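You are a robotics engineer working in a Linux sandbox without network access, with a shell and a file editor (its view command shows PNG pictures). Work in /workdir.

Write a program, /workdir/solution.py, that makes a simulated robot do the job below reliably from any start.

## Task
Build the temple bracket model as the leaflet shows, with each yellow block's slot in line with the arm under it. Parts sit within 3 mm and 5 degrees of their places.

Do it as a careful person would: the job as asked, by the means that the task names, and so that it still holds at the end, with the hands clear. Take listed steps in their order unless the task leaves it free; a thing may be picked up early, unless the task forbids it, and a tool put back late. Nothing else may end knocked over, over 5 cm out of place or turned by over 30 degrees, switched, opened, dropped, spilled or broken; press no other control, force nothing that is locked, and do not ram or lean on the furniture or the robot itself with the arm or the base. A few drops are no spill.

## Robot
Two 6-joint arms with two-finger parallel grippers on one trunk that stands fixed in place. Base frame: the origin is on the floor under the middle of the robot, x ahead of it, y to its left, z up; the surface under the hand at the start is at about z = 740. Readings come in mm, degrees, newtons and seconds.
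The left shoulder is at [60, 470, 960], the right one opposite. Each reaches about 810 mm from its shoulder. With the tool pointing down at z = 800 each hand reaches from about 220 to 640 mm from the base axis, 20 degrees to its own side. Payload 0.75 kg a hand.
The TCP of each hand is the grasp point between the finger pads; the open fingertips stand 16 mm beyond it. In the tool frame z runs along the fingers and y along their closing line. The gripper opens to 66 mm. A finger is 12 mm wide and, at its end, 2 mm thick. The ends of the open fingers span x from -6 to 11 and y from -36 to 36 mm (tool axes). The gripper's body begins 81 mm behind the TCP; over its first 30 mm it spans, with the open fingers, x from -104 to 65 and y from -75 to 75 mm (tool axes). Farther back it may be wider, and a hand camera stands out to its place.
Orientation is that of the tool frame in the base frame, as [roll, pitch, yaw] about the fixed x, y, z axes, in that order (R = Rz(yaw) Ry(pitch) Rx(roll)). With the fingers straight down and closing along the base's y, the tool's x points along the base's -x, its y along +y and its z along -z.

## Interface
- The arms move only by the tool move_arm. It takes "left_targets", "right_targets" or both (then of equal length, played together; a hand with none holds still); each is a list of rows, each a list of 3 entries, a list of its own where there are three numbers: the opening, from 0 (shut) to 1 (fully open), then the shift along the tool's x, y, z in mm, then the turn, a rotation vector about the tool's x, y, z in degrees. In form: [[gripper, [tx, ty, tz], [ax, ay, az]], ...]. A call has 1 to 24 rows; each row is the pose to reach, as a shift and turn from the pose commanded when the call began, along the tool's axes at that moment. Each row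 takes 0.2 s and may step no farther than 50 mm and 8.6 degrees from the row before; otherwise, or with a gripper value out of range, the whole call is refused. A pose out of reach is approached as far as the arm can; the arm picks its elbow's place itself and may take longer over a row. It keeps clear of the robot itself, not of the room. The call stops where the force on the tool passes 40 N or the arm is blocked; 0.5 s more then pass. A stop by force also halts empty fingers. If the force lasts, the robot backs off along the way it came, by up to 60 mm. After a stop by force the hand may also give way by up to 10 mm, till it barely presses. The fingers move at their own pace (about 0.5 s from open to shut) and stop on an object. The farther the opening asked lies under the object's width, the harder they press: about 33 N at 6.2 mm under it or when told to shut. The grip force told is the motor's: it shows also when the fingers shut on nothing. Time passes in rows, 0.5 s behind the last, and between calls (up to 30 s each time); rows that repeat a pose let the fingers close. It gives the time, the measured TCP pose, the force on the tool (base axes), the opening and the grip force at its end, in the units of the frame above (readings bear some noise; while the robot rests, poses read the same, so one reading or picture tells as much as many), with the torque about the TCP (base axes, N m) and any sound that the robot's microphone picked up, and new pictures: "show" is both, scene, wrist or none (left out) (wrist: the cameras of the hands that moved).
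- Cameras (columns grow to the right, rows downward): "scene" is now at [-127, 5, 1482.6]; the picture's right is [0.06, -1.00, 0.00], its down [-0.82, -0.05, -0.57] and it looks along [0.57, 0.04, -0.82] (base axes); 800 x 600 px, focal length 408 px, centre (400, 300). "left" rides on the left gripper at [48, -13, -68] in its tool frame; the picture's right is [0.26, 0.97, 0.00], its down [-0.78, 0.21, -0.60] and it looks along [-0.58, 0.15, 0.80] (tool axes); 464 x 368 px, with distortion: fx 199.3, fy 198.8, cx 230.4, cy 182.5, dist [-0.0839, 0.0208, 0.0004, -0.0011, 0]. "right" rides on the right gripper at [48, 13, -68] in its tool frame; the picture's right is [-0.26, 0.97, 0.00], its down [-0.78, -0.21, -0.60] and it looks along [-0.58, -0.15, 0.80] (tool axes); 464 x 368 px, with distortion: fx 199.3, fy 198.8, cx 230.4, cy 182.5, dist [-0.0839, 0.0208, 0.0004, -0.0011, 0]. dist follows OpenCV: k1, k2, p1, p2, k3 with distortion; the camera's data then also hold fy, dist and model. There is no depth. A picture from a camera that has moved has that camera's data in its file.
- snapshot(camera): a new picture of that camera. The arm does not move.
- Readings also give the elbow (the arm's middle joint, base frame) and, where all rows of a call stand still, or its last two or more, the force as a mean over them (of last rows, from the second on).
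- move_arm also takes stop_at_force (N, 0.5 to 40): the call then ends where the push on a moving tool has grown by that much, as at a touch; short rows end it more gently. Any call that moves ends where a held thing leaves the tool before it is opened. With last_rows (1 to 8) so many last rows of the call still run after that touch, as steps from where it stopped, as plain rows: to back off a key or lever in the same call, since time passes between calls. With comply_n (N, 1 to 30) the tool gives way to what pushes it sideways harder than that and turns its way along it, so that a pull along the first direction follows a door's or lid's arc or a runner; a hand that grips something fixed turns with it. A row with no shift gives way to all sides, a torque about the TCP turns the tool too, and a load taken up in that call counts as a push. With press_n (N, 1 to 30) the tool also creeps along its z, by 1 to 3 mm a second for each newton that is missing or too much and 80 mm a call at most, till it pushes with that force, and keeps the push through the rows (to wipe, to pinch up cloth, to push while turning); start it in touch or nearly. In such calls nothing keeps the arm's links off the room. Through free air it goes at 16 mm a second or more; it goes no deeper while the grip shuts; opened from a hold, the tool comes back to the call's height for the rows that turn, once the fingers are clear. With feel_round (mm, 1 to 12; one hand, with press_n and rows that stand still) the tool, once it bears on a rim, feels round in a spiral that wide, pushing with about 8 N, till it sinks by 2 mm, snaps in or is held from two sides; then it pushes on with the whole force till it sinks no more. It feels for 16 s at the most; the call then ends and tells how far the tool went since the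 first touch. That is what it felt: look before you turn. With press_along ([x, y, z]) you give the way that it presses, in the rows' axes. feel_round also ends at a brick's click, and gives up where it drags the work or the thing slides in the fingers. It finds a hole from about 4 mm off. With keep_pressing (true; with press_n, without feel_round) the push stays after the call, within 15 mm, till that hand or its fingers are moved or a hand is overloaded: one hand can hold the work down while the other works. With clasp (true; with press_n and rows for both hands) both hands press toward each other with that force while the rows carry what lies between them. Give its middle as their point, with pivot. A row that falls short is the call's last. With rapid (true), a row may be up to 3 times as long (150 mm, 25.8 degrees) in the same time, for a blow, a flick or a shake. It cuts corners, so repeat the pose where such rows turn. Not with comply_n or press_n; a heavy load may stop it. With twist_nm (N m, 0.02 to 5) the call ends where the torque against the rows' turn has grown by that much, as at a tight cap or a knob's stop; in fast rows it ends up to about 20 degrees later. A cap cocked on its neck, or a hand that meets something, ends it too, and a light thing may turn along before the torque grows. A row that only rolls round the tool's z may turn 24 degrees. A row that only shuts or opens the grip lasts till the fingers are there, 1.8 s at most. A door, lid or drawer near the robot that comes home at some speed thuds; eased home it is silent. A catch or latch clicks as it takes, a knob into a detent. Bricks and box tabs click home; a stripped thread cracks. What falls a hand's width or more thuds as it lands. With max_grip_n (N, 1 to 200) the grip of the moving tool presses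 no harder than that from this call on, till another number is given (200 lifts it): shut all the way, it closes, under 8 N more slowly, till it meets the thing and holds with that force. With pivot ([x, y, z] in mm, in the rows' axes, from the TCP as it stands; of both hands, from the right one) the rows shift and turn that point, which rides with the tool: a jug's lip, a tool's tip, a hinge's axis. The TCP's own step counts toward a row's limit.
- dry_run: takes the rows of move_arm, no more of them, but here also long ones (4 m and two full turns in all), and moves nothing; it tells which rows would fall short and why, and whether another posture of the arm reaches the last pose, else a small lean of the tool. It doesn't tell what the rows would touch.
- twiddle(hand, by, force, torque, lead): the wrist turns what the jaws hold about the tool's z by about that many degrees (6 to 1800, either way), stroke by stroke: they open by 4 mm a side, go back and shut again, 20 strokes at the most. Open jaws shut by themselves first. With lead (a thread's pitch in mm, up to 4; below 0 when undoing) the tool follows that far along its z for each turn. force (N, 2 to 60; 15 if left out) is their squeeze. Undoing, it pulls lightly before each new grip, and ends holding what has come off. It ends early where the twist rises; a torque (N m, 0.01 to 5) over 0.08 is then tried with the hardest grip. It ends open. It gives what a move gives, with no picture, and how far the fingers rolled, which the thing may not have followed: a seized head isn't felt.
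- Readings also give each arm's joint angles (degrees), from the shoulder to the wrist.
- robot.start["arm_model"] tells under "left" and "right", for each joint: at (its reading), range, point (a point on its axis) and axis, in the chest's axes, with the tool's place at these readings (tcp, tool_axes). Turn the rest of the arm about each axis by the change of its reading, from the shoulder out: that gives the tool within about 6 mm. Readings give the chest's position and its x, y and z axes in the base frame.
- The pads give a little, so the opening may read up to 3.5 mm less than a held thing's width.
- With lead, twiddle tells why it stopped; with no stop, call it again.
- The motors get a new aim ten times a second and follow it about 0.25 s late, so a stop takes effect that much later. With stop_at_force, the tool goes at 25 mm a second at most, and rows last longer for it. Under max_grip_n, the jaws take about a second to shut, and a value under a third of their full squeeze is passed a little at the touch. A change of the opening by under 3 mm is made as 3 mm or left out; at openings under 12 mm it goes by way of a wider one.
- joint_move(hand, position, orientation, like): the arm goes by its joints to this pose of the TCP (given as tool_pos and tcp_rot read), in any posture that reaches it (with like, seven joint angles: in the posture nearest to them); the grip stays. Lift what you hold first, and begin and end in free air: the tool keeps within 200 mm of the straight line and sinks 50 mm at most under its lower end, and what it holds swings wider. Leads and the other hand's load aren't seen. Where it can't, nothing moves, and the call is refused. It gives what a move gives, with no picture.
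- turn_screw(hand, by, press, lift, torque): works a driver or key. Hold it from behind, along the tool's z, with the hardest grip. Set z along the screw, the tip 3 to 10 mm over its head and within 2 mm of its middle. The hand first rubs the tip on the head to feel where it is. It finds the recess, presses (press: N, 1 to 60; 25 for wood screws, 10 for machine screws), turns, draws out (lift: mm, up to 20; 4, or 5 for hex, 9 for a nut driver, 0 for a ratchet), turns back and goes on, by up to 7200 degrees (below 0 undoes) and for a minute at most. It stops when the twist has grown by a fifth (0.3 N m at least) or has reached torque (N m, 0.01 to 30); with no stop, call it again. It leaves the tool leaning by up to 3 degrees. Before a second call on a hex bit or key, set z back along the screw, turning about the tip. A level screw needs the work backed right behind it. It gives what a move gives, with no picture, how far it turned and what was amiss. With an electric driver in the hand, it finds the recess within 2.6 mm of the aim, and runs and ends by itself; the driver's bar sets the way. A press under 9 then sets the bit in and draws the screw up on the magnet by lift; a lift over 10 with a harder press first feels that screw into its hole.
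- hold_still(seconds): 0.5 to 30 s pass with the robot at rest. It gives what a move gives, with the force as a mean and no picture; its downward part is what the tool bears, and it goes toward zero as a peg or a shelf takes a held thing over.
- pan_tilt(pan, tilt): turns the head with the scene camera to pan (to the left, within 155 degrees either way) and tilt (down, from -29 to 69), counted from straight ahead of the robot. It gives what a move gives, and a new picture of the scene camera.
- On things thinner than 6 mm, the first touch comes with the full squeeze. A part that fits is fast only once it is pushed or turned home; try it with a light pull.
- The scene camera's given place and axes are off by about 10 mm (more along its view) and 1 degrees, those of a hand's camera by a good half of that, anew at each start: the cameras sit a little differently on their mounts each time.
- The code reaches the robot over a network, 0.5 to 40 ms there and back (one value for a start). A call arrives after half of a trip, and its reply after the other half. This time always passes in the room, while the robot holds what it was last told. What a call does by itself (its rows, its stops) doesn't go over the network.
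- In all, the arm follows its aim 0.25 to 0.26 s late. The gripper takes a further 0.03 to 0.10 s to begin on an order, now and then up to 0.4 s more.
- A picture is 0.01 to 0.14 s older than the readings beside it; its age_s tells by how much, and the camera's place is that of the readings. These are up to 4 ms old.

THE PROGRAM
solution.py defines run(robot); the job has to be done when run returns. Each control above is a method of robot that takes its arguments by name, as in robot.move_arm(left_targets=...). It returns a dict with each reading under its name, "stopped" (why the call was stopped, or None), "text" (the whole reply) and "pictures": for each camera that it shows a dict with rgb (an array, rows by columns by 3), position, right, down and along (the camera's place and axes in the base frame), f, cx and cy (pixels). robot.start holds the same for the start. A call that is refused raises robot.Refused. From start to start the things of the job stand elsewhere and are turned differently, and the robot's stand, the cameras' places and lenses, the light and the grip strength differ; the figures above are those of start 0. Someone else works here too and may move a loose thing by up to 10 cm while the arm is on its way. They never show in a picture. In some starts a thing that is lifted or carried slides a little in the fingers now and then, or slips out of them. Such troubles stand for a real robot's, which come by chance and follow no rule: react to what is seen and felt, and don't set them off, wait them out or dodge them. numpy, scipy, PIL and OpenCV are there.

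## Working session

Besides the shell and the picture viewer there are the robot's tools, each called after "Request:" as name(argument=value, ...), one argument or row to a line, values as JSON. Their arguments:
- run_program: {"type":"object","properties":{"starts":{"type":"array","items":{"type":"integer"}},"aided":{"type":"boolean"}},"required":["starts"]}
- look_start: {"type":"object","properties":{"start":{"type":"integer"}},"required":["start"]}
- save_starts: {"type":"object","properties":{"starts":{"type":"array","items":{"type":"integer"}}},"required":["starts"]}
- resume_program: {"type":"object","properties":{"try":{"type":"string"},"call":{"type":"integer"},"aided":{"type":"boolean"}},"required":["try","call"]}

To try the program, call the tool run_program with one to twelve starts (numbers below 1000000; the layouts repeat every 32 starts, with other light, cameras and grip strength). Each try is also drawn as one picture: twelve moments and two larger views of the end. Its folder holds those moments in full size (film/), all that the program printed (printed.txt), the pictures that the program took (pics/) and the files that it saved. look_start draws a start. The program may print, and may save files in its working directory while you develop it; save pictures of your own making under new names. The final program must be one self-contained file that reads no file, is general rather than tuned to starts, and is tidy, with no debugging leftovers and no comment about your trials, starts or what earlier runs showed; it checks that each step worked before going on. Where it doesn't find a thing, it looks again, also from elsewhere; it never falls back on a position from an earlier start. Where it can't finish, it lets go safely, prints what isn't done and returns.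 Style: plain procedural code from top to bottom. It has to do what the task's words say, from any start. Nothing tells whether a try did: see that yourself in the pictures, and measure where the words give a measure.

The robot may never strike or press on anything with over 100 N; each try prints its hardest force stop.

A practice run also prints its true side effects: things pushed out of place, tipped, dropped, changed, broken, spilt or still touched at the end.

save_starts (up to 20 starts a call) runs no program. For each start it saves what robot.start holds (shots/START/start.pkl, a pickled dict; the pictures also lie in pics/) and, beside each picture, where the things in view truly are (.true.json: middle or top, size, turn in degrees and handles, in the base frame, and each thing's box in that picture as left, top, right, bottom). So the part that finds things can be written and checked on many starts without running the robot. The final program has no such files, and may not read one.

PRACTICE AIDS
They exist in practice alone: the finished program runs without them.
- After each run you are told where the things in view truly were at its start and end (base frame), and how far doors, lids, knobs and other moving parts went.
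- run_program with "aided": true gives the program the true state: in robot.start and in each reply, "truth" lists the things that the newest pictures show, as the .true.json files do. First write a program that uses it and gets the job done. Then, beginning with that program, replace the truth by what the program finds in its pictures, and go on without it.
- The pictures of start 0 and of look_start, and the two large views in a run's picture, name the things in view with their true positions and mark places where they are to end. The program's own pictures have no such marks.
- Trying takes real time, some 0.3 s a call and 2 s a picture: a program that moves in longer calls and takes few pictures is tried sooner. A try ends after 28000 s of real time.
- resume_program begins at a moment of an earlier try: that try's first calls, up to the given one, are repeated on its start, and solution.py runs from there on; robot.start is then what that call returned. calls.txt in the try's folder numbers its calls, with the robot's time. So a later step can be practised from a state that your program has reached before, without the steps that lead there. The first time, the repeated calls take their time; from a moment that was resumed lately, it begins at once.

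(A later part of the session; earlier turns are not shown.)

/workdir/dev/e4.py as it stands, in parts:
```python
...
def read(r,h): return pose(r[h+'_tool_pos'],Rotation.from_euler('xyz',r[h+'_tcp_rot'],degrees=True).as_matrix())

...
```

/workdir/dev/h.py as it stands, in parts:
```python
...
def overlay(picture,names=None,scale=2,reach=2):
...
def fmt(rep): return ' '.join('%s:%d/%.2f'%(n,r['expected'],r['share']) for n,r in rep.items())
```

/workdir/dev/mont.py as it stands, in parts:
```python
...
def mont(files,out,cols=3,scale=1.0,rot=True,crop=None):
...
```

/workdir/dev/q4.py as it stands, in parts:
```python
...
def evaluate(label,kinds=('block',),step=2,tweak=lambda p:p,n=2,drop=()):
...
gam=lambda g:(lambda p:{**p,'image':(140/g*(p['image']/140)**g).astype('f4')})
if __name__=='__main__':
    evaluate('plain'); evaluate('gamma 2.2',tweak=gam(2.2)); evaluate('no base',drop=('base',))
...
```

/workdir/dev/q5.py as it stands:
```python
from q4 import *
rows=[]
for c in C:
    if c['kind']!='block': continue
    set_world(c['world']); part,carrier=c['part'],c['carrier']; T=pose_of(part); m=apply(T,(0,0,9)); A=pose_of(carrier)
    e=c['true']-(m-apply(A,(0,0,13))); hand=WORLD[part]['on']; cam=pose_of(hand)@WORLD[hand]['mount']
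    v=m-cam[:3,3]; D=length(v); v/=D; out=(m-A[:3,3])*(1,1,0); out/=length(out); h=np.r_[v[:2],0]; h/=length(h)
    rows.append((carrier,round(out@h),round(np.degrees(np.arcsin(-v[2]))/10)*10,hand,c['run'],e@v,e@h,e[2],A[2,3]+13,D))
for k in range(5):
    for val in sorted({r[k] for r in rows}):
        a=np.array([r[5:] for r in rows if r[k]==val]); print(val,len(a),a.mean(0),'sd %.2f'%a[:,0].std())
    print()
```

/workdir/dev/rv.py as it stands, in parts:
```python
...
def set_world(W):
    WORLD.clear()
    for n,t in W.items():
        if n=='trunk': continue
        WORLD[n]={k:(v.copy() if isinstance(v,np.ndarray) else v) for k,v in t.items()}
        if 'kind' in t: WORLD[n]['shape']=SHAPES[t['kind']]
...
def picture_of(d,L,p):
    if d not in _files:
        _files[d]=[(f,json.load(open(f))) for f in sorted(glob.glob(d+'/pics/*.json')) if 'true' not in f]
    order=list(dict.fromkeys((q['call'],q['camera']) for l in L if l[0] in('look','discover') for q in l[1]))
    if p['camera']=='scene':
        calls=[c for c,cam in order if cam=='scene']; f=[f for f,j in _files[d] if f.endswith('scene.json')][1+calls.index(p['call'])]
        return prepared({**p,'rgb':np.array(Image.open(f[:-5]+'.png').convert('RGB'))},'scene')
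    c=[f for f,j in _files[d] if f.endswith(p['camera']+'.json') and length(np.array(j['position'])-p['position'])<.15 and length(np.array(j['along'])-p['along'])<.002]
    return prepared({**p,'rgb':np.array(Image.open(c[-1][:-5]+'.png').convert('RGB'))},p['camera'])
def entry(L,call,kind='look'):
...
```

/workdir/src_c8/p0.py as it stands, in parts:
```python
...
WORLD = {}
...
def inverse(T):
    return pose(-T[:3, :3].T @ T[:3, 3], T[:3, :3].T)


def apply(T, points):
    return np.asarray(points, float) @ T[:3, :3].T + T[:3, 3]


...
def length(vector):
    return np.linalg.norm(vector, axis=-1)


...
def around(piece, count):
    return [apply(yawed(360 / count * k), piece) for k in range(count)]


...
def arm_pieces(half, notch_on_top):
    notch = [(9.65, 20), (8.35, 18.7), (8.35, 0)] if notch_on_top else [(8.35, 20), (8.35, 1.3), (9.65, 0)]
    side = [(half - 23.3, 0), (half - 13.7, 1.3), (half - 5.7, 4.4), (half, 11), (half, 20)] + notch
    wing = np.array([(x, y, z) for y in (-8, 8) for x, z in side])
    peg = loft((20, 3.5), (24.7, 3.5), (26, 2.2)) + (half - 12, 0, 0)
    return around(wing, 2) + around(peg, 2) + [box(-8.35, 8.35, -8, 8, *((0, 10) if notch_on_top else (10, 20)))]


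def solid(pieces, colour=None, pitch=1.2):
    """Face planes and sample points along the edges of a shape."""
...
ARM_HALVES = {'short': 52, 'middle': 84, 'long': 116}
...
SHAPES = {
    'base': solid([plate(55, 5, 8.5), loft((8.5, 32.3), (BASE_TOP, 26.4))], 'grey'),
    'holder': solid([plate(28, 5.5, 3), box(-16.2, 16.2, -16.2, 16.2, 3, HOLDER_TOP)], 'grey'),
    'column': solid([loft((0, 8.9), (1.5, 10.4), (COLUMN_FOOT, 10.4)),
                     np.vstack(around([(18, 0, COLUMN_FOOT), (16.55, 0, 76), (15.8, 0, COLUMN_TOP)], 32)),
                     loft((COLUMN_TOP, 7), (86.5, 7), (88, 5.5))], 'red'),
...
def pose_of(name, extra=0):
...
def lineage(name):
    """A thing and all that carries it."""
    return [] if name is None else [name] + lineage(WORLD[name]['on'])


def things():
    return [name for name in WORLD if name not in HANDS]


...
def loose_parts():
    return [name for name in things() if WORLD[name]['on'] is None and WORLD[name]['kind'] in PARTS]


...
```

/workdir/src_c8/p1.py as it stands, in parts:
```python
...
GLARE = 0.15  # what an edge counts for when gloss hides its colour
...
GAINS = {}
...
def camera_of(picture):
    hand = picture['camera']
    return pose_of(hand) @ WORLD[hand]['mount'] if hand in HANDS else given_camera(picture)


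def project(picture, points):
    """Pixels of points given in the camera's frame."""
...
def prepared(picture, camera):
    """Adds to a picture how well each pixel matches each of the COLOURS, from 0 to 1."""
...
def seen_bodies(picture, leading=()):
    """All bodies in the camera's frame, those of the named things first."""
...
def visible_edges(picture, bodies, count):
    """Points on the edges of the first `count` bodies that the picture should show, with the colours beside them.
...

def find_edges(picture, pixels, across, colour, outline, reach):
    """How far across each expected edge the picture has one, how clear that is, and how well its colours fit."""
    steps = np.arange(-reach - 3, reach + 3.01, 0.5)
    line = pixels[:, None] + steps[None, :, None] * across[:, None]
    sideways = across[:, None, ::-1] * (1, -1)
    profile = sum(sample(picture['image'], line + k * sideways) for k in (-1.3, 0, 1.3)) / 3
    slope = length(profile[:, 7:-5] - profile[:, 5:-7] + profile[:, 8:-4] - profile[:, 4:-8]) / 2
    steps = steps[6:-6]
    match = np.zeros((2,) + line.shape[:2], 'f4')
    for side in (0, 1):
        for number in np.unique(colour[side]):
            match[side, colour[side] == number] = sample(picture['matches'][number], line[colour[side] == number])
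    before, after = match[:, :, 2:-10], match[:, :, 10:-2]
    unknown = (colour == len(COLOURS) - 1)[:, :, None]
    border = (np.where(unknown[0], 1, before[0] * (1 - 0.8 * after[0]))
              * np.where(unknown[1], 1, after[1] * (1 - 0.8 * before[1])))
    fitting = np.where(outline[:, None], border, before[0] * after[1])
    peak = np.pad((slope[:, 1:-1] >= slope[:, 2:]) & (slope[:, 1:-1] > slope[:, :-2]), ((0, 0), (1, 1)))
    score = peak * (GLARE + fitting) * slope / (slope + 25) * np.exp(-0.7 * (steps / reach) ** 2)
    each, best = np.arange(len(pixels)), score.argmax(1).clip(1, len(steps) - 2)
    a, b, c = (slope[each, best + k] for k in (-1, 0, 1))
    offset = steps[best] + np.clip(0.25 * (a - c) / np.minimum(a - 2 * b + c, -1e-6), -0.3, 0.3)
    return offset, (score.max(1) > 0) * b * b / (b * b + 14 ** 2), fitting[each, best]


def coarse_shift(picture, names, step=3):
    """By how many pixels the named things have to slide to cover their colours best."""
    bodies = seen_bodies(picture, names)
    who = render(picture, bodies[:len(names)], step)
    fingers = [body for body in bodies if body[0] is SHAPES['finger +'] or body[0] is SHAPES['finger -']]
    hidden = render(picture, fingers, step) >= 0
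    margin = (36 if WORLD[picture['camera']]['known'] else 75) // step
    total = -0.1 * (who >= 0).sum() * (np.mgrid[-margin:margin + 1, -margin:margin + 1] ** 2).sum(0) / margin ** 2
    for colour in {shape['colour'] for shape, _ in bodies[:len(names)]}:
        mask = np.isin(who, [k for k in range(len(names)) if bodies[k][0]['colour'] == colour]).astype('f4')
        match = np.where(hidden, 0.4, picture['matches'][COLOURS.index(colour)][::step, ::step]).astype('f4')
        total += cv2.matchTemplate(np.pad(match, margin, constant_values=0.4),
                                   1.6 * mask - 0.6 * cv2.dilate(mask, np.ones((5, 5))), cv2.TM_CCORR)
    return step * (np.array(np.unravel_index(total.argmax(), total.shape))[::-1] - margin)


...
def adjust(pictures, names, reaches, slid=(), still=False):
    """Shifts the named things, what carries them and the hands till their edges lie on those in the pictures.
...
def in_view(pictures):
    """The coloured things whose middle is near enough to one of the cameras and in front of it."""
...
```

```bash
cd /workdir && cat > dev/q6.py <<'E'
from q4 import *
import inspect
src=open('src/p1.py').read(); src=src[src.index('def find_edges'):src.index('def coarse_shift')]
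def variant(k,const=0):
    s=src.replace("    return offset, (score","""    before, after = (profile[each, best + j].sum(1) + 20 for j in (2, 10))
    offset += %f * (after - before) / (after + before) + %f * np.tanh(10 * (after - before) / (after + before))
    return offset, (score"""%(k,const))
    exec(s,H.__dict__)
if __name__=='__main__':
    for k,c in ((0.5,0),(1,0),(0,.2),(0,.4)):
        variant(k,c); evaluate('k %.1f c %.1f'%(k,c),kinds=('block','capital'))
E
time python3 dev/q6.py
```

```text
k 0.5 c 0.0 block-in 46 [ 1.77  0.89 -0.1  -1.6 ] sd [1.21 0.76 0.55 1.18] max away 2.7
k 0.5 c 0.0 block-out 28 [-0.08 -0.04  0.13  0.11] sd [0.59 0.54 0.51 0.55] max away 1.3
k 0.5 c 0.0 capital1 12 [ 1.07  0.76 -0.16 -0.79] sd [0.53 0.38 0.49 0.52] max away 1.5
k 1.0 c 0.0 block-in 46 [ 1.57  0.73 -0.08 -1.49] sd [1.37 0.85 0.55 1.27] max away 2.7
k 1.0 c 0.0 block-out 28 [-0.42 -0.28  0.15  0.34] sd [0.69 0.58 0.55 0.63] max away 1.1
k 1.0 c 0.0 capital1 12 [ 1.29  0.92 -0.17 -0.93] sd [0.58 0.44 0.46 0.54] max away 1.9
k 0.0 c 0.2 block-in 46 [ 1.73  0.86 -0.1  -1.58] sd [1.22 0.74 0.56 1.21] max away 2.6
k 0.0 c 0.2 block-out 28 [-0.08 -0.04  0.13  0.11] sd [0.61 0.56 0.51 0.58] max away 1.3
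k 0.0 c 0.2 capital1 12 [ 1.21  0.86 -0.15 -0.88] sd [0.56 0.44 0.48 0.52] max away 1.9
k 0.0 c 0.4 block-in 46 [ 1.43  0.62 -0.11 -1.41] sd [1.39 0.85 0.59 1.32] max away 2.3
k 0.0 c 0.4 block-out 28 [-0.43 -0.3   0.17  0.35] sd [0.69 0.57 0.53 0.66] max away 1.2
k 0.0 c 0.4 capital1 12 [ 1.44  0.99 -0.17 -1.08] sd [0.64 0.53 0.48 0.55] max away 2.1
real	0m37.117s
user	1m11.060s
sys	0m0.252s
```

```bash
cd /workdir && cat >> dev/q5.py <<'E'
print('=====')
for val in sorted({(r[1],r[2],r[0].split()[1]) for r in rows}):
    a=np.array([r[5:] for r in rows if (r[1],r[2],r[0].split()[1])==val]); print(val,len(a),a.mean(0)[:3],'sd %.2f'%a[:,0].std())
B=[c for c in C if c['kind']=='block']; ims=[]
for i in sorted(range(len(rows)),key=lambda i:-rows[i][5])[:6]:
    c=B[i]; print(c['run'],c['pics'][0]['call'],rows[i][:4],np.array(rows[i][5:8])); set_world(c['world']); GAINS.update(c['gains']); p=prepared(c['pics'][0],c['pics'][0]['camera'])
    ims.append(overlay(p,scale=3)[:690,400:1000])
mont(ims,'pics/a.png',3,.9,False)
E
python3 dev/q5.py | sed -n '/=====/,$p'
```

```text
=====
(-1, 10, 'middle') 1 [ 1.44  1.44 -0.21] sd 0.00
(-1, 20, 'long') 2 [ 1.34  1.05 -0.99] sd 0.02
(-1, 20, 'middle') 2 [ 1.85  1.77 -0.54] sd 1.03
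(-1, 20, 'short') 2 [ 0.97  0.78 -0.63] sd 0.61
(-1, 30, 'long') 7 [ 1.51  0.99 -1.3 ] sd 0.56
(-1, 30, 'middle') 3 [ 1.69  1.64 -0.51] sd 0.43
(-1, 30, 'short') 11 [ 1.34  1.09 -0.76] sd 0.81
(-1, 40, 'long') 4 [ 2.68  1.62 -2.23] sd 1.88
(-1, 40, 'middle') 4 [ 1.83  1.   -1.61] sd 1.26
(-1, 40, 'short') 7 [ 1.07  0.64 -0.9 ] sd 0.51
(-1, 50, 'long') 14 [ 2.6   1.21 -2.36] sd 1.14
(-1, 50, 'middle') 23 [ 2.53  1.49 -2.05] sd 0.78
(-1, 50, 'short') 13 [ 1.58  1.   -1.23] sd 0.63
(-1, 60, 'long') 1 [ 1.48  0.12 -1.72] sd 0.00
(-1, 60, 'middle') 2 [ 2.28  1.12 -2.  ] sd 0.39
(-1, 60, 'short') 1 [ 0.28 -0.06 -0.34] sd 0.00
(-1, 80, 'long') 1 [ 1.91  0.59 -1.82] sd 0.00
(0, 20, 'short') 1 [ 0.92  0.85 -0.35] sd 0.00
(0, 80, 'short') 1 [ 0.44 -0.09 -0.46] sd 0.00
(1, 20, 'long') 10 [ 0.17  0.05 -0.4 ] sd 0.53
(1, 20, 'middle') 4 [ 0.19  0.21 -0.01] sd 0.26
(1, 30, 'long') 1 [ 0.21  0.22 -0.03] sd 0.00
(1, 30, 'middle') 9 [ 0.09  0.07 -0.05] sd 0.83
(1, 30, 'short') 15 [ 0.23  0.17 -0.16] sd 0.54
(1, 40, 'long') 1 [ 1.21  1.1  -0.57] sd 0.00
(1, 40, 'short') 5 [ 0.38  0.41 -0.09] sd 0.34
(1, 50, 'long') 1 [-1.08  0.27  1.74] sd 0.00
(1, 50, 'middle') 2 [ 0.07 -0.63 -0.57] sd 0.33
(1, 60, 'short') 1 [0.14 0.34 0.04] sd 0.00
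(1, 70, 'short') 1 [ 0.91 -0.61 -1.28] sd 0.00
022_start4 1087 ('the long green', -1, 40, 'left') [ 4.7   2.68 -4.09]
029_start50 1097 ('the long blue', -1, 40, 'right') [ 4.04  2.41 -3.42]
029_start37 642 ('the middle blue', -1, 50, 'left') [ 3.96  2.53 -3.05]
029_start50 1141 ('the long blue', -1, 50, 'left') [ 3.91  2.61 -2.91]
024_start34 784 ('the long blue', -1, 50, 'right') [ 3.84  2.68 -2.75]
024_start34 498 ('the middle blue', -1, 50, 'right') [ 3.81  2.01 -3.33]
```

View /workdir/pics/a.png

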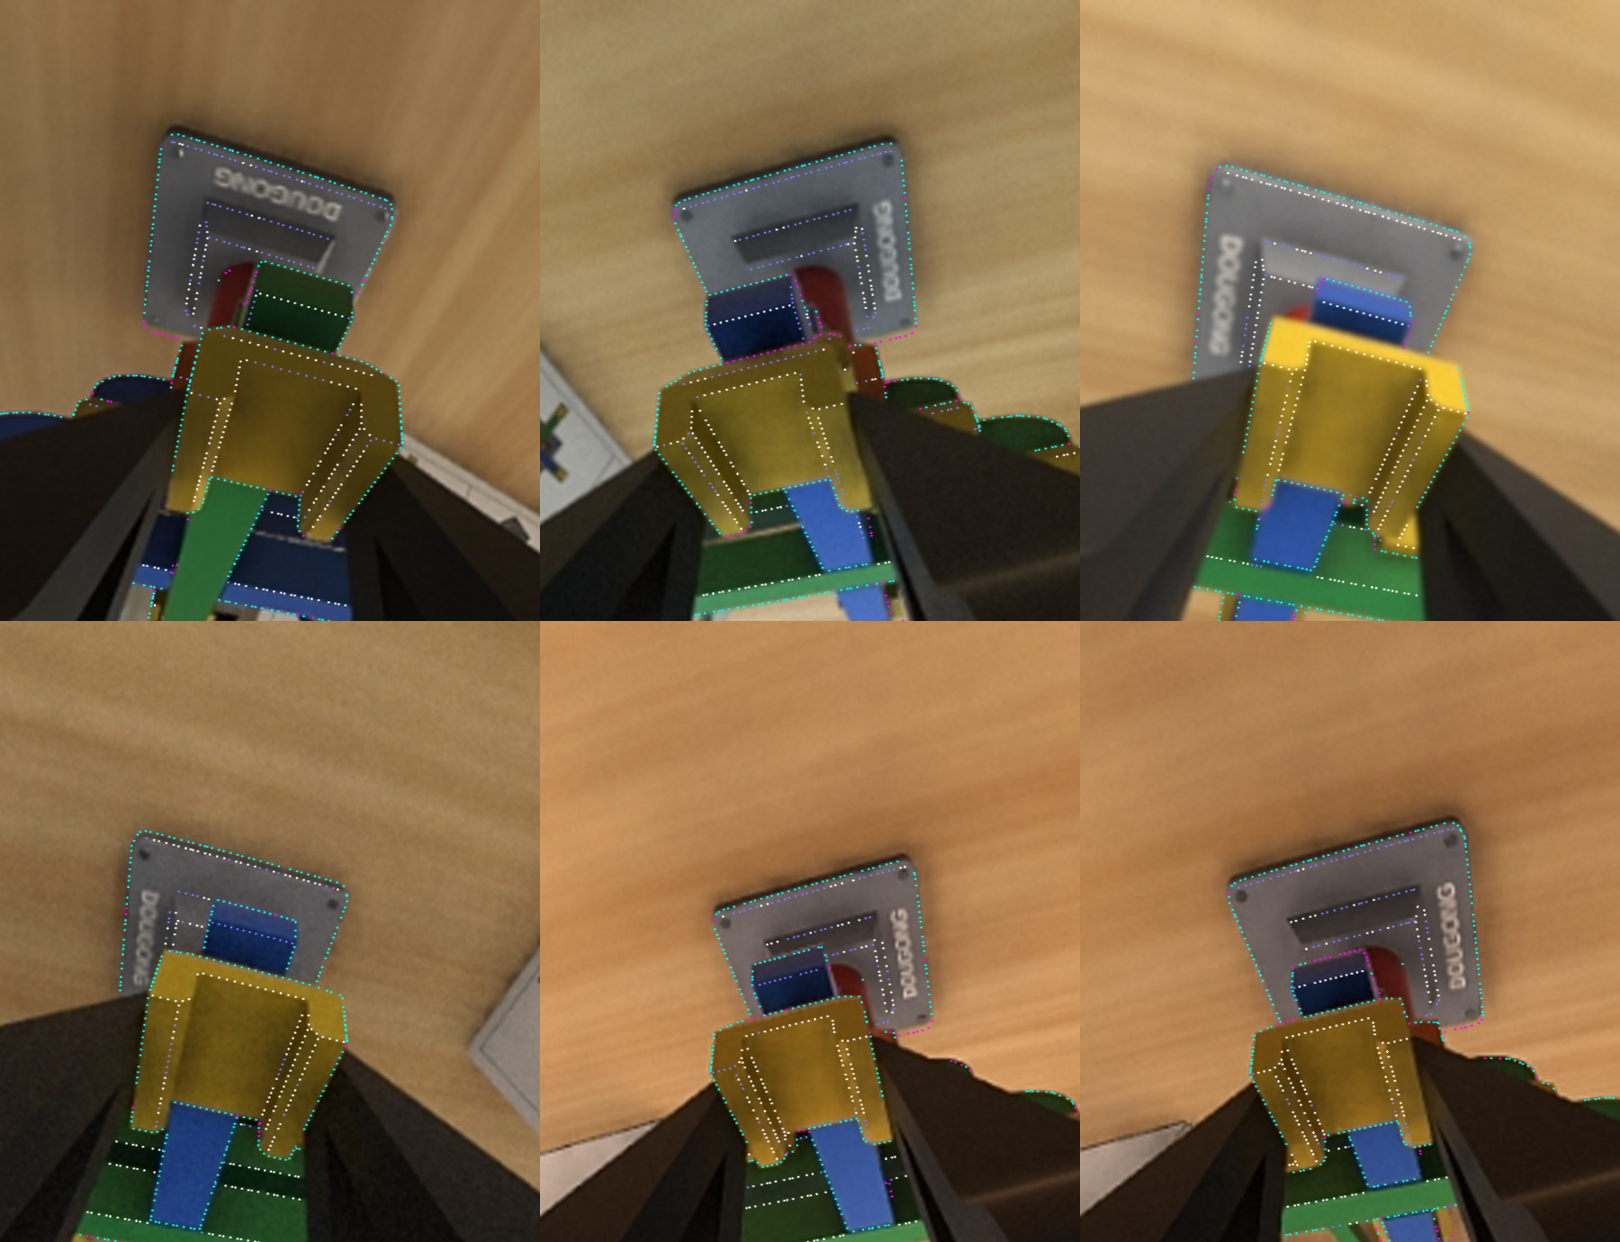

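```bash
cd /workdir && cat > dev/q7.py <<'E'
from q4 import *
ims=[]
for c in [c for c in C if c['kind']=='block' and len(c['pics'])==2][:6]:
    set_world(c['world']); GAINS.update(c['gains']); P=[prepared(p,p['camera']) for p in c['pics']]
    m=apply(pose_of(c['part']),(0,0,9)); e=c['true']-(m-apply(pose_of(c['carrier']),(0,0,13)))
    rep=adjust(P[1:],[c['part']],(2,),still=True)[0]; set_world(c['world'])
    print(c['run'],c['pics'][0]['call'],c['carrier'],'true',c['true'],'err',e,fmt(rep))
    u,v=(project(P[1],apply(inverse(camera_of(P[1])),m))*5).astype(int)
    im=np.pad(overlay(P[1],scale=5),((250,250),(250,250),(0,0))); ims.append(im[v:v+500,u:u+500])
mont(ims,'pics/a.png',3,1,True)
E
python3 dev/q7.py
```

```text
029_start37 915 the long blue true [  0. 105.  26.] err [ 0.56 -0.33 -3.12] block 2:23/0.39
029_start50 1141 the long blue true [  1. 103.  26.] err [-0.04 -2.63 -2.91] block 1:14/0.42
029_start50 1203 the long green true [-104.    0.   24.] err [ 0.54  0.02 -0.9 ] block 1:29/0.35
029_start64 1113 the long green true [-104.   -1.   24.] err [ 0.89 -0.19 -3.02] block 1:21/0.05
029_start65 2065 the long green true [-105.   -1.   25.] err [-0.4  -0.07 -1.9 ] block 1:20/0.22
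029_start66 933 the long blue true [  1. 104.  27.] err [-0.69  0.11 -0.  ] block 1:19/0.38
```

View /workdir/pics/a.png

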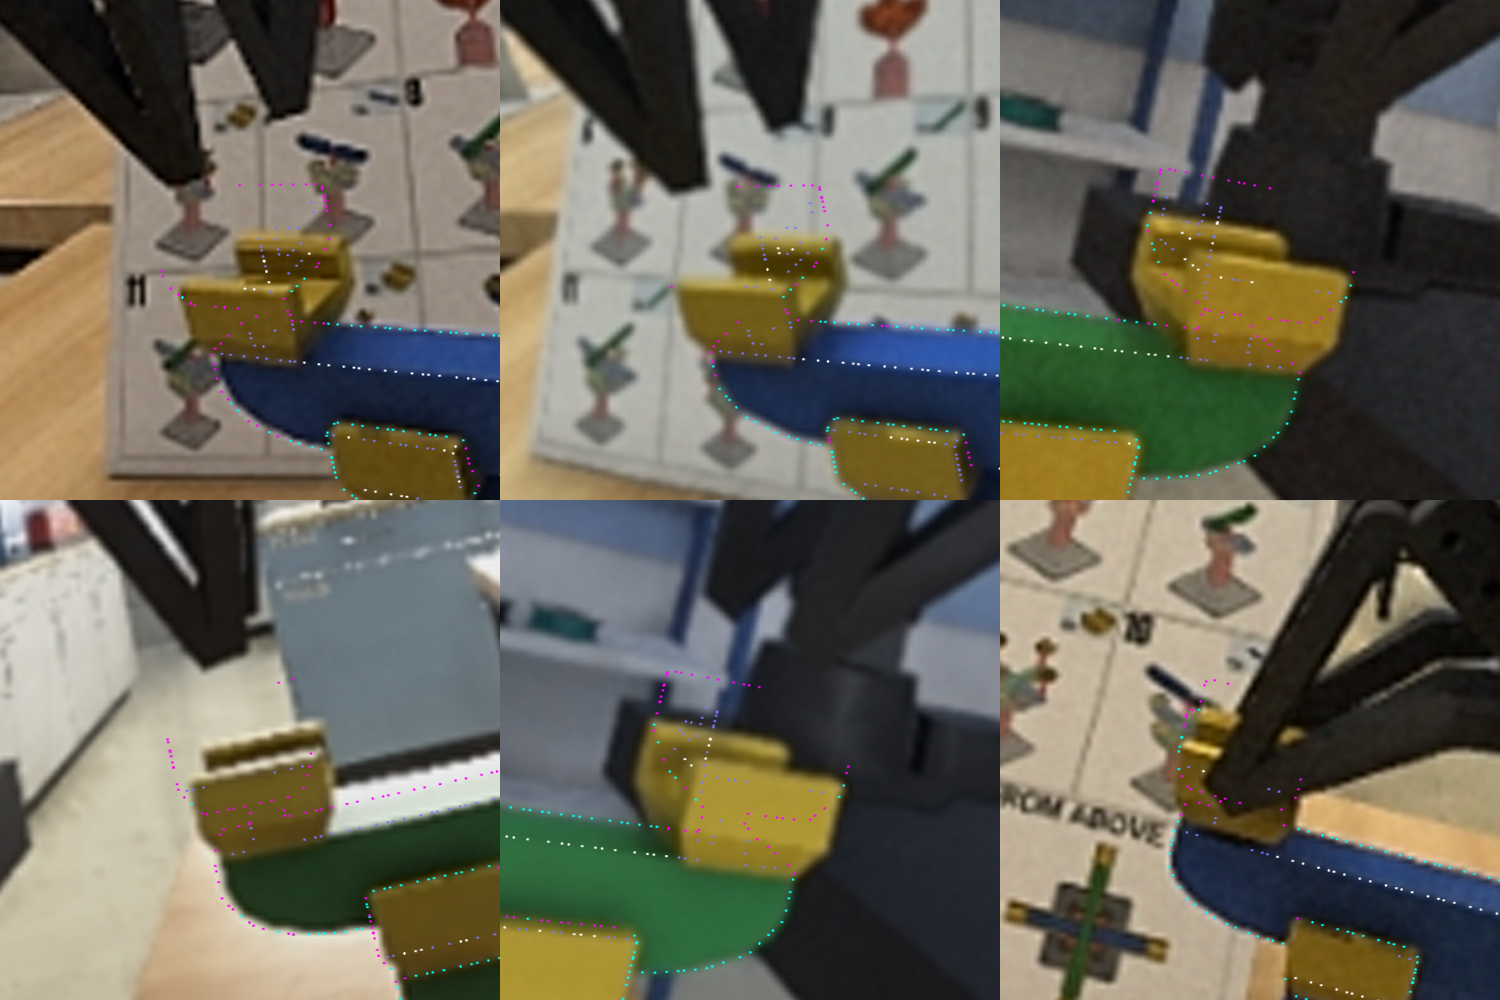

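```bash
cd /workdir && python3 - <<'E'
s=open('dev/rv.py').read()
s=s.replace("""    return prepared({**p,'rgb':np.array(Image.open(c[-1][:-5]""","""    same=list(dict.fromkeys(q['call'] for l in L if l[0] in('look','discover') for q in l[1] if q['camera']==p['camera'] and length(np.array(q['position'])-p['position'])<.15 and length(np.array(q['along'])-p['along'])<.002))
    c=c[:max(1,len(c)-(len(same)-1-same.index(p['call'])))]
    return prepared({**p,'rgb':np.array(Image.open(c[-1][:-5]""")
open('dev/rv.py','w').write(s)
E
python3 dev/q3.py && python3 dev/q7.py
```

```text
294 [('block', 150), ('capital', 21), ('blue', 60), ('green', 63)]
029_start37 915 the long blue true [  0. 105.  26.] err [ 0.56 -0.33 -3.12] block 2:23/0.54
029_start50 1141 the long blue true [  1. 103.  26.] err [-0.04 -2.63 -2.91] block 1:14/0.54
029_start50 1203 the long green true [-104.    0.   24.] err [ 0.54  0.02 -0.9 ] block 1:29/0.98
029_start64 1113 the long green true [-104.   -1.   24.] err [ 0.89 -0.19 -3.02] block 1:21/0.85
029_start65 2065 the long green true [-105.   -1.   25.] err [-0.4  -0.07 -1.9 ] block 1:20/0.95
029_start66 933 the long blue true [  1. 104.  27.] err [-0.69  0.11 -0.  ] block 1:19/0.26
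```

View /workdir/pics/a.png

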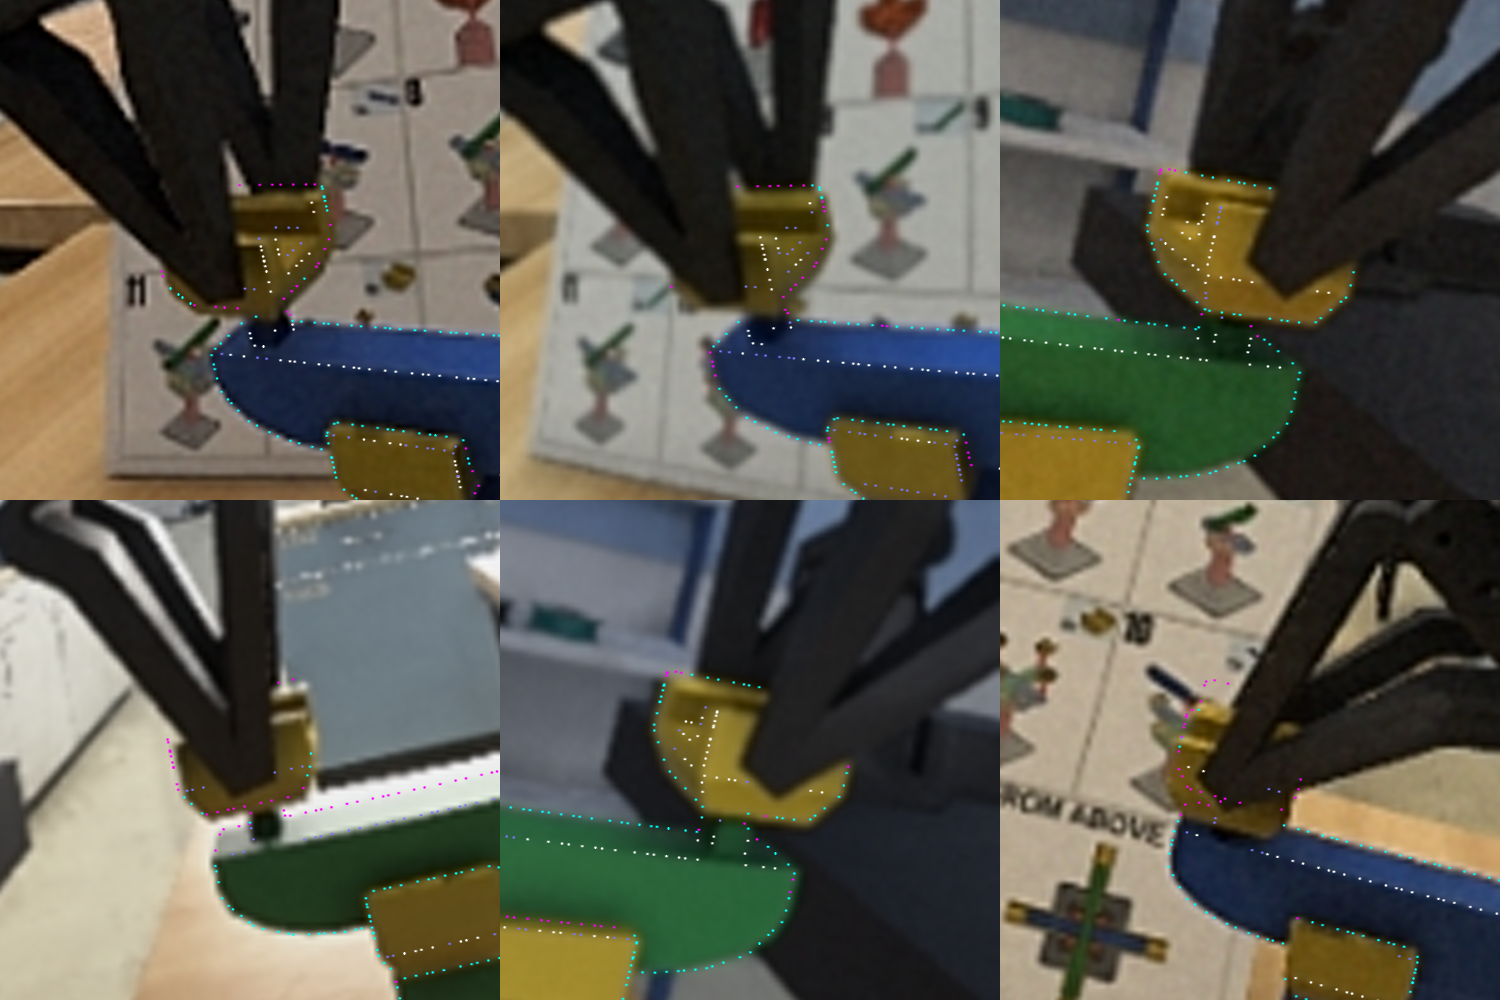

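```bash
cd /workdir && cat > dev/q8.py <<'E'
from q4 import *
acc=collections.defaultdict(list); want=int(sys.argv[1])
for c in [c for c in C if c['kind']=='block']:
    set_world(c['world']); GAINS.clear(); GAINS.update(c['gains']); p=prepared(c['pics'][0],c['pics'][0]['camera'])
    part,carrier=c['part'],c['carrier']; hand=WORLD[part]['on']
    m=apply(pose_of(part),(0,0,9)); e=c['true']-(m-apply(pose_of(carrier),(0,0,13))); cam=camera_of(p); v=m-cam[:3,3]; v/=length(v)
    out=(m-pose_of('base')[:3,3])*(1,1,0); out/=length(out)
    if np.sign(out@v)!=want or 'short' in carrier: continue
    lv=pose_of(hand)[:3,:3].T@v
    WORLD[hand]['error'][9:12]+=lv*(e@v)
    D=np.zeros((15,15)); D[:9,:9]=1e-6*np.eye(9); D[9:12,9:12]=16*(np.eye(3)-np.outer(lv,lv))+1e-4*np.eye(3); D[12:,12:]=4*np.eye(3)
    # rotate about the part rather than the tool: small difference
    WORLD[hand]['doubt']=D
    for n in things():
        if 'base' in lineage(n)[1:]: WORLD[n]['doubt']=WORLD[n]['doubt']*.15; WORLD[n]['offset']=WORLD[n]['offset']*[.3,.3,0,.3,.3,1]
    names=[n for n in in_view([p]) if 'base' in lineage(n)]
    adjust([p],names,(5,3,3)); names.append(part)
    B=seen_bodies(p,names); pts,al,ow,col,ol,tr=visible_edges(p,B,len(names)); px=project(p,pts); tg=project(p,pts+.05*al)-px; ac=tg[:,::-1]*(-1,1)/length(tg)[:,None]
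    off,clear,fit=find_edges(p,px,ac,col,ol,3); cam=camera_of(p); W=apply(cam,pts); A=al@cam[:3,:3].T
    side=np.cross((0,0,1),out)
    for i in np.nonzero(clear*np.maximum(fit,GLARE)>.1)[0]:
        n=names[ow[i]]; T=pose_of(n); k=WORLD[n]['kind']
        role='held' if n==part else 'carrier' if n==carrier else 'base' if k=='base' else 'cross' if k.split()[0]==WORLD[carrier]['kind'].split()[0] else None
        if not role: continue
        q=W[i]-T[:3,3]; o,s,z=q@out,q@side,q[2]; a=A[i]; d='o' if abs(a@out)>.9 else 's' if abs(a@side)>.9 else 'z' if abs(a[2])>.9 else 'x'
        if d in 'xz': continue
        mv=(np.sign(s)*side if d=='o' else out)
        sens=(project(p,pts[i]+.05*(cam[:3,:3].T@mv))-px[i])@ac[i]/.05
        key=(role,d,('|s|=%.0f'%abs(s) if d=='o' else 'o=%.0f'%o) if role!='carrier' or d=='o' else 'end%+.0f'%(o-SHAPES[k]['high'][0]),'z=%.0f'%z,'outline' if ol[i] else 'inner', ('near' if o>50 else 'far') if role=='carrier' and d=='o' else '')
        acc[key].append((off[i]*np.sign(sens),abs(sens),clear[i]*max(fit[i],GLARE)*tr[i],c['pics'][0]['call']))
for k in sorted(acc):
    a=np.array(acc[k])
    if a[:,2].sum()>40: print(k,'n',len(a),'w %.0f'%a[:,2].sum(),'px %.2f'%np.median(a[:,0]),'mad %.2f'%np.median(abs(a[:,0]-np.median(a[:,0]))),'mm %.2f'%(np.median(a[:,0])/a[:,1].mean()))
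E
python3 dev/q8.py -1; echo; python3 dev/q8.py 1
```

```text
('base', 'o', '|s|=26', 'z=27', 'inner', '') n 657 w 341 px -0.08 mad 0.19 mm -0.10
('base', 'o', '|s|=27', 'z=27', 'inner', '') n 178 w 112 px -0.06 mad 0.10 mm -0.06
('base', 'o', '|s|=32', 'z=8', 'inner', '') n 251 w 119 px 0.04 mad 0.25 mm 0.05
('base', 'o', '|s|=32', 'z=9', 'inner', '') n 551 w 216 px 0.13 mad 0.32 mm 0.16
('base', 'o', '|s|=54', 'z=8', 'outline', '') n 111 w 84 px -0.21 mad 0.34 mm -0.29
('base', 'o', '|s|=54', 'z=9', 'outline', '') n 204 w 151 px -0.06 mad 0.22 mm -0.07
('base', 'o', '|s|=55', 'z=8', 'outline', '') n 1018 w 734 px -0.10 mad 0.20 mm -0.13
('base', 'o', '|s|=55', 'z=9', 'outline', '') n 1838 w 1314 px -0.00 mad 0.28 mm -0.00
('base', 'o', '|s|=56', 'z=8', 'outline', '') n 68 w 53 px 0.06 mad 0.24 mm 0.08
('base', 'o', '|s|=56', 'z=9', 'outline', '') n 88 w 65 px -0.09 mad 0.37 mm -0.11
('base', 's', 'o=-54', 'z=8', 'outline', '') n 70 w 54 px 0.66 mad 0.32 mm 1.21
('base', 's', 'o=-55', 'z=8', 'outline', '') n 188 w 145 px 0.57 mad 0.27 mm 1.12
('base', 's', 'o=-56', 'z=8', 'outline', '') n 66 w 56 px 0.68 mad 0.15 mm 1.23
('base', 's', 'o=26', 'z=27', 'inner', '') n 619 w 394 px 0.08 mad 0.37 mm 0.10
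('base', 's', 'o=27', 'z=27', 'inner', '') n 158 w 119 px 0.08 mad 0.28 mm 0.09
('base', 's', 'o=32', 'z=9', 'inner', '') n 950 w 677 px -0.09 mad 0.47 mm -0.11
('base', 's', 'o=33', 'z=9', 'inner', '') n 134 w 100 px -0.11 mad 0.36 mm -0.13
('base', 's', 'o=54', 'z=0', 'outline', '') n 166 w 88 px -0.06 mad 0.22 mm -0.07
('base', 's', 'o=55', 'z=0', 'outline', '') n 1737 w 1362 px -0.08 mad 0.18 mm -0.09
('base', 's', 'o=55', 'z=9', 'inner', '') n 1574 w 672 px -0.08 mad 0.40 mm -0.10
('base', 's', 'o=56', 'z=0', 'outline', '') n 72 w 52 px 0.01 mad 0.20 mm 0.01
('carrier', 'o', '|s|=7', 'z=20', 'outline', 'far') n 70 w 52 px -0.15 mad 0.21 mm -0.15
('carrier', 'o', '|s|=7', 'z=20', 'outline', 'near') n 56 w 41 px 0.05 mad 0.15 mm 0.03
('carrier', 'o', '|s|=8', 'z=19', 'outline', 'far') n 63 w 51 px -0.27 mad 0.08 mm -0.30
('carrier', 'o', '|s|=8', 'z=20', 'outline', 'far') n 1256 w 772 px 0.03 mad 0.16 mm 0.02
('carrier', 'o', '|s|=8', 'z=20', 'outline', 'near') n 154 w 104 px 0.03 mad 0.13 mm 0.02
('carrier', 'o', '|s|=8', 'z=21', 'outline', 'near') n 114 w 86 px -0.04 mad 0.08 mm -0.02
('carrier', 'o', '|s|=9', 'z=20', 'outline', 'far') n 81 w 55 px -0.03 mad 0.23 mm -0.03
('carrier', 'o', '|s|=9', 'z=21', 'outline', 'near') n 95 w 76 px 0.02 mad 0.06 mm 0.01
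('carrier', 's', 'end-0', 'z=11', 'outline', '') n 115 w 78 px -1.61 mad 0.45 mm -0.86
('carrier', 's', 'end-0', 'z=12', 'outline', '') n 438 w 297 px -1.42 mad 0.41 mm -0.76
('carrier', 's', 'end-0', 'z=20', 'inner', '') n 217 w 115 px -0.02 mad 0.12 mm -0.01
('carrier', 's', 'end-0', 'z=21', 'inner', '') n 545 w 369 px -0.01 mad 0.11 mm -0.01
('cross', 's', 'o=-7', 'z=20', 'outline', '') n 88 w 69 px 0.13 mad 0.12 mm 0.29
('cross', 's', 'o=-8', 'z=20', 'outline', '') n 1647 w 1106 px 0.12 mad 0.15 mm 0.21
('cross', 's', 'o=-9', 'z=20', 'outline', '') n 72 w 59 px 0.16 mad 0.09 mm 0.41
('cross', 's', 'o=7', 'z=20', 'inner', '') n 71 w 65 px 0.09 mad 0.06 mm 0.24
('cross', 's', 'o=8', 'z=-0', 'inner', '') n 288 w 187 px 0.11 mad 0.13 mm 0.15
('cross', 's', 'o=8', 'z=0', 'inner', '') n 137 w 76 px 0.02 mad 0.17 mm 0.03
('cross', 's', 'o=8', 'z=20', 'inner', '') n 1249 w 963 px 0.01 mad 0.09 mm 0.01
('cross', 's', 'o=9', 'z=20', 'inner', '') n 67 w 55 px 0.07 mad 0.12 mm 0.18
('held', 'o', '|s|=10', 'z=18', 'inner', '') n 1744 w 789 px 0.00 mad 0.17 mm 0.00
('held', 'o', '|s|=14', 'z=18', 'inner', '') n 92 w 72 px -0.08 mad 0.12 mm -0.04
('held', 'o', '|s|=14', 'z=18', 'outline', '') n 1579 w 986 px 0.09 mad 0.10 mm 0.04
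('held', 'o', '|s|=8', 'z=10', 'inner', '') n 987 w 479 px -0.04 mad 0.15 mm -0.02
('held', 'o', '|s|=8', 'z=16', 'inner', '') n 641 w 424 px -0.06 mad 0.09 mm -0.03
('held', 'o', '|s|=8', 'z=16', 'outline', '') n 104 w 58 px -0.10 mad 0.08 mm -0.04
('held', 'o', '|s|=8', 'z=17', 'inner', '') n 876 w 560 px -0.05 mad 0.10 mm -0.02
('held', 'o', '|s|=8', 'z=17', 'outline', '') n 100 w 65 px -0.13 mad 0.08 mm -0.06
('held', 'o', '|s|=9', 'z=16', 'inner', '') n 162 w 117 px -0.06 mad 0.08 mm -0.03
('held', 's', 'o=-14', 'z=10', 'outline', '') n 746 w 415 px -0.02 mad 0.07 mm -0.02
('held', 's', 'o=-14', 'z=18', 'outline', '') n 355 w 162 px -0.02 mad 0.08 mm -0.02
('held', 's', 'o=10', 'z=-0', 'outline', '') n 168 w 41 px 0.20 mad 0.14 mm 0.12
('held', 's', 'o=10', 'z=0', 'outline', '') n 162 w 44 px 0.20 mad 0.09 mm 0.12
('held', 's', 'o=11', 'z=0', 'outline', '') n 179 w 48 px 0.20 mad 0.13 mm 0.12
('held', 's', 'o=14', 'z=10', 'inner', '') n 814 w 499 px -0.01 mad 0.07 mm -0.01
('held', 's', 'o=14', 'z=18', 'inner', '') n 441 w 239 px 0.00 mad 0.09 mm 0.00
('held', 's', 'o=14', 'z=6', 'outline', '') n 58 w 50 px 0.04 mad 0.11 mm 0.02
('held', 's', 'o=14', 'z=7', 'outline', '') n 173 w 145 px 0.13 mad 0.10 mm 0.06

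('carrier', 'o', '|s|=7', 'z=20', 'outline', 'near') n 102 w 87 px -0.01 mad 0.06 mm -0.00
('carrier', 'o', '|s|=8', 'z=20', 'inner', 'near') n 261 w 80 px -0.10 mad 0.09 mm -0.03
('carrier', 'o', '|s|=8', 'z=20', 'outline', 'far') n 403 w 321 px 0.01 mad 0.06 mm 0.00
('carrier', 'o', '|s|=8', 'z=20', 'outline', 'near') n 576 w 504 px -0.02 mad 0.05 mm -0.01
('carrier', 'o', '|s|=9', 'z=20', 'outline', 'near') n 116 w 103 px -0.01 mad 0.06 mm -0.00
('carrier', 's', 'end-15', 'z=20', 'inner', '') n 72 w 47 px 0.04 mad 0.09 mm 0.03
('carrier', 's', 'end-16', 'z=20', 'inner', '') n 74 w 53 px 0.14 mad 0.08 mm 0.11
('cross', 's', 'o=8', 'z=20', 'outline', '') n 168 w 152 px 0.01 mad 0.05 mm 0.00
('held', 'o', '|s|=10', 'z=18', 'inner', '') n 440 w 182 px 0.07 mad 0.14 mm 0.03
('held', 'o', '|s|=14', 'z=18', 'outline', '') n 436 w 263 px 0.17 mad 0.10 mm 0.09
('held', 'o', '|s|=8', 'z=10', 'inner', '') n 281 w 169 px -0.03 mad 0.08 mm -0.02
('held', 'o', '|s|=8', 'z=16', 'inner', '') n 174 w 84 px -0.04 mad 0.08 mm -0.02
('held', 'o', '|s|=8', 'z=17', 'inner', '') n 169 w 92 px -0.05 mad 0.08 mm -0.02
('held', 's', 'o=-10', 'z=-0', 'outline', '') n 100 w 59 px -0.04 mad 0.13 mm -0.03
('held', 's', 'o=-10', 'z=0', 'outline', '') n 126 w 85 px -0.05 mad 0.15 mm -0.04
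('held', 's', 'o=-11', 'z=-0', 'outline', '') n 124 w 67 px -0.06 mad 0.17 mm -0.05
('held', 's', 'o=-11', 'z=0', 'outline', '') n 110 w 75 px -0.09 mad 0.13 mm -0.07
('held', 's', 'o=-14', 'z=10', 'inner', '') n 384 w 284 px -0.02 mad 0.07 mm -0.01
('held', 's', 'o=-14', 'z=18', 'inner', '') n 173 w 104 px -0.02 mad 0.10 mm -0.02
('held', 's', 'o=-14', 'z=6', 'inner', '') n 165 w 44 px -0.12 mad 0.24 mm -0.10
('held', 's', 'o=-14', 'z=7', 'inner', '') n 178 w 52 px -0.12 mad 0.17 mm -0.09
('held', 's', 'o=14', 'z=10', 'outline', '') n 345 w 249 px -0.01 mad 0.08 mm -0.01
('held', 's', 'o=14', 'z=18', 'outline', '') n 196 w 111 px -0.07 mad 0.16 mm -0.12
```

```bash
cd /workdir && cat > dev/q9.py <<'E'
"""residuals along the arms' end profile in side views"""
from q4 import *
def set_profile(prof):
    def pieces(half,top):
        notch=[(9.65,20),(8.35,18.7),(8.35,0)] if top else [(8.35,20),(8.35,1.3),(9.65,0)]
        wing=np.array([(x,y,z) for y in(-8,8) for x,z in [(half-a,b) for a,b in prof]+[(half,20)]+notch])
        return around(wing,2)+arm_pieces(half,top)[2:]
    for size,half in ARM_HALVES.items():
        for col in('blue','green'): SHAPES[f'{size} {col}']=solid(pieces(half,col=='blue'),col)
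def side(step=1):
    acc=collections.defaultdict(list)
    for c in [c for c in C if len(c['pics'])==2][::step]:
        set_world(c['world']); GAINS.clear(); GAINS.update(c['gains']); p=prepared(c['pics'][1],c['pics'][1]['camera'])
        names=[n for n in in_view([p]) if WORLD[n]['shape']['colour'] in('blue','green') and n not in loose_parts()]
        adjust([p],in_view([p]),(3,2))
        pts,al,ow,col,ol,tr=visible_edges(p,seen_bodies(p,names),len(names)); px=project(p,pts); tg=project(p,pts+.05*al)-px; ac=tg[:,::-1]*(-1,1)/length(tg)[:,None]
        off,clear,fit=find_edges(p,px,ac,col,ol,3); cam=camera_of(p)
        for i in np.nonzero((clear*fit>.3)&ol)[0]:
            n=names[ow[i]]; M=inverse(pose_of(n))@cam; q=apply(M,pts[i]); a=M[:3,:3]@al[i]; half=WORLD[n]['shape']['high'][0]
            if abs(a[1])>.5 or abs(q[0])<half-40 or q[2]>20.1: continue
            nrm=np.array([a[2],0,-a[0]]); nrm*=np.sign(nrm@(q-(np.sign(q[0])*(half-25),0,14)))
            sens=(project(p,pts[i]+.05*(M[:3,:3].T@nrm))-px[i])@ac[i]/.05
            if abs(sens)>.8: acc[('top',) if q[2]>19.9 else ('z',round(q[2]/1.5)*1.5) if q[2]>4.5 else ('x',round((half-abs(q[0]))/3)*3)].append(off[i]/sens)
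    print(' '.join('%s:%.2f'%(''.join(map(str,k)),np.median(v)) for k,v in sorted(acc.items()) if len(v)>15))
if __name__=='__main__':
    side(2)
    for a,b in ((23.3,12),(24,12.5),(24,13)):
        set_profile([(a,0),(.6*a,.1*b),(.3*a,.3*b),(.1*a,.6*b),(0,b)]); print(a,b); side(2); evaluate('')
E
python3 dev/q9.py
```

```text
top:-0.07 x6:-0.38 x9:-0.19 x12:-0.31 x15:-0.22 x18:-0.12 x21:-0.19 x24:-0.24 x27:-0.05 x30:0.00 x33:0.03 x36:0.03 x39:0.03 z4.5:-0.55 z6.0:-0.12 z7.5:0.22 z9.0:0.16 z10.5:-0.19 z12.0:-0.20 z13.5:0.08 z15.0:0.13 z16.5:0.15 z18.0:0.24 z19.5:0.08
23.3 12
top:-0.08 x6:-0.46 x9:-0.34 x12:-0.41 x15:-0.23 x18:-0.12 x21:-0.20 x24:-0.21 x27:-0.07 x30:0.02 x33:0.03 x36:0.04 x39:0.03 z4.5:-0.42 z6.0:-0.38 z7.5:-0.31 z9.0:-0.02 z10.5:-0.11 z12.0:-0.14 z13.5:0.14 z15.0:0.16 z16.5:0.20 z18.0:0.15 z19.5:0.13
 block-in 52 [ 1.82  0.94 -0.12 -1.58] sd [1.02 0.76 0.48 1.03] max away 3.0
 block-out 23 [ 0.29  0.22  0.19 -0.24] sd [0.7  0.69 0.51 0.49] max away 1.4
24 12.5
top:-0.07 x6:-0.26 x9:-0.20 x12:-0.23 x15:-0.22 x18:-0.06 x21:-0.17 x24:-0.21 x27:-0.05 x30:0.00 x33:0.04 x36:0.03 x39:0.03 z4.5:-0.34 z6.0:-0.15 z7.5:-0.09 z9.0:0.10 z10.5:0.08 z12.0:-0.05 z13.5:0.02 z15.0:0.12 z16.5:0.16 z18.0:0.19 z19.5:0.05
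 block-in 52 [ 1.79  0.91 -0.12 -1.57] sd [1.14 0.84 0.47 1.07] max away 2.9
 block-out 23 [ 0.28  0.21  0.19 -0.24] sd [0.69 0.68 0.51 0.49] max away 1.4
24 13
top:-0.07 x6:-0.18 x9:-0.16 x12:-0.18 x15:-0.16 x18:-0.08 x21:-0.18 x24:-0.24 x27:-0.08 x30:-0.01 x33:0.02 x36:0.02 x39:0.03 z4.5:-0.18 z6.0:-0.05 z7.5:0.00 z9.0:0.13 z10.5:0.16 z12.0:0.11 z13.5:0.03 z15.0:0.09 z16.5:0.10 z18.0:0.09 z19.5:0.07
 block-in 52 [ 1.7   0.82 -0.11 -1.54] sd [1.05 0.77 0.47 1.03] max away 2.7
 block-out 23 [ 0.29  0.22  0.19 -0.24] sd [0.67 0.67 0.5  0.48] max away 1.4
```

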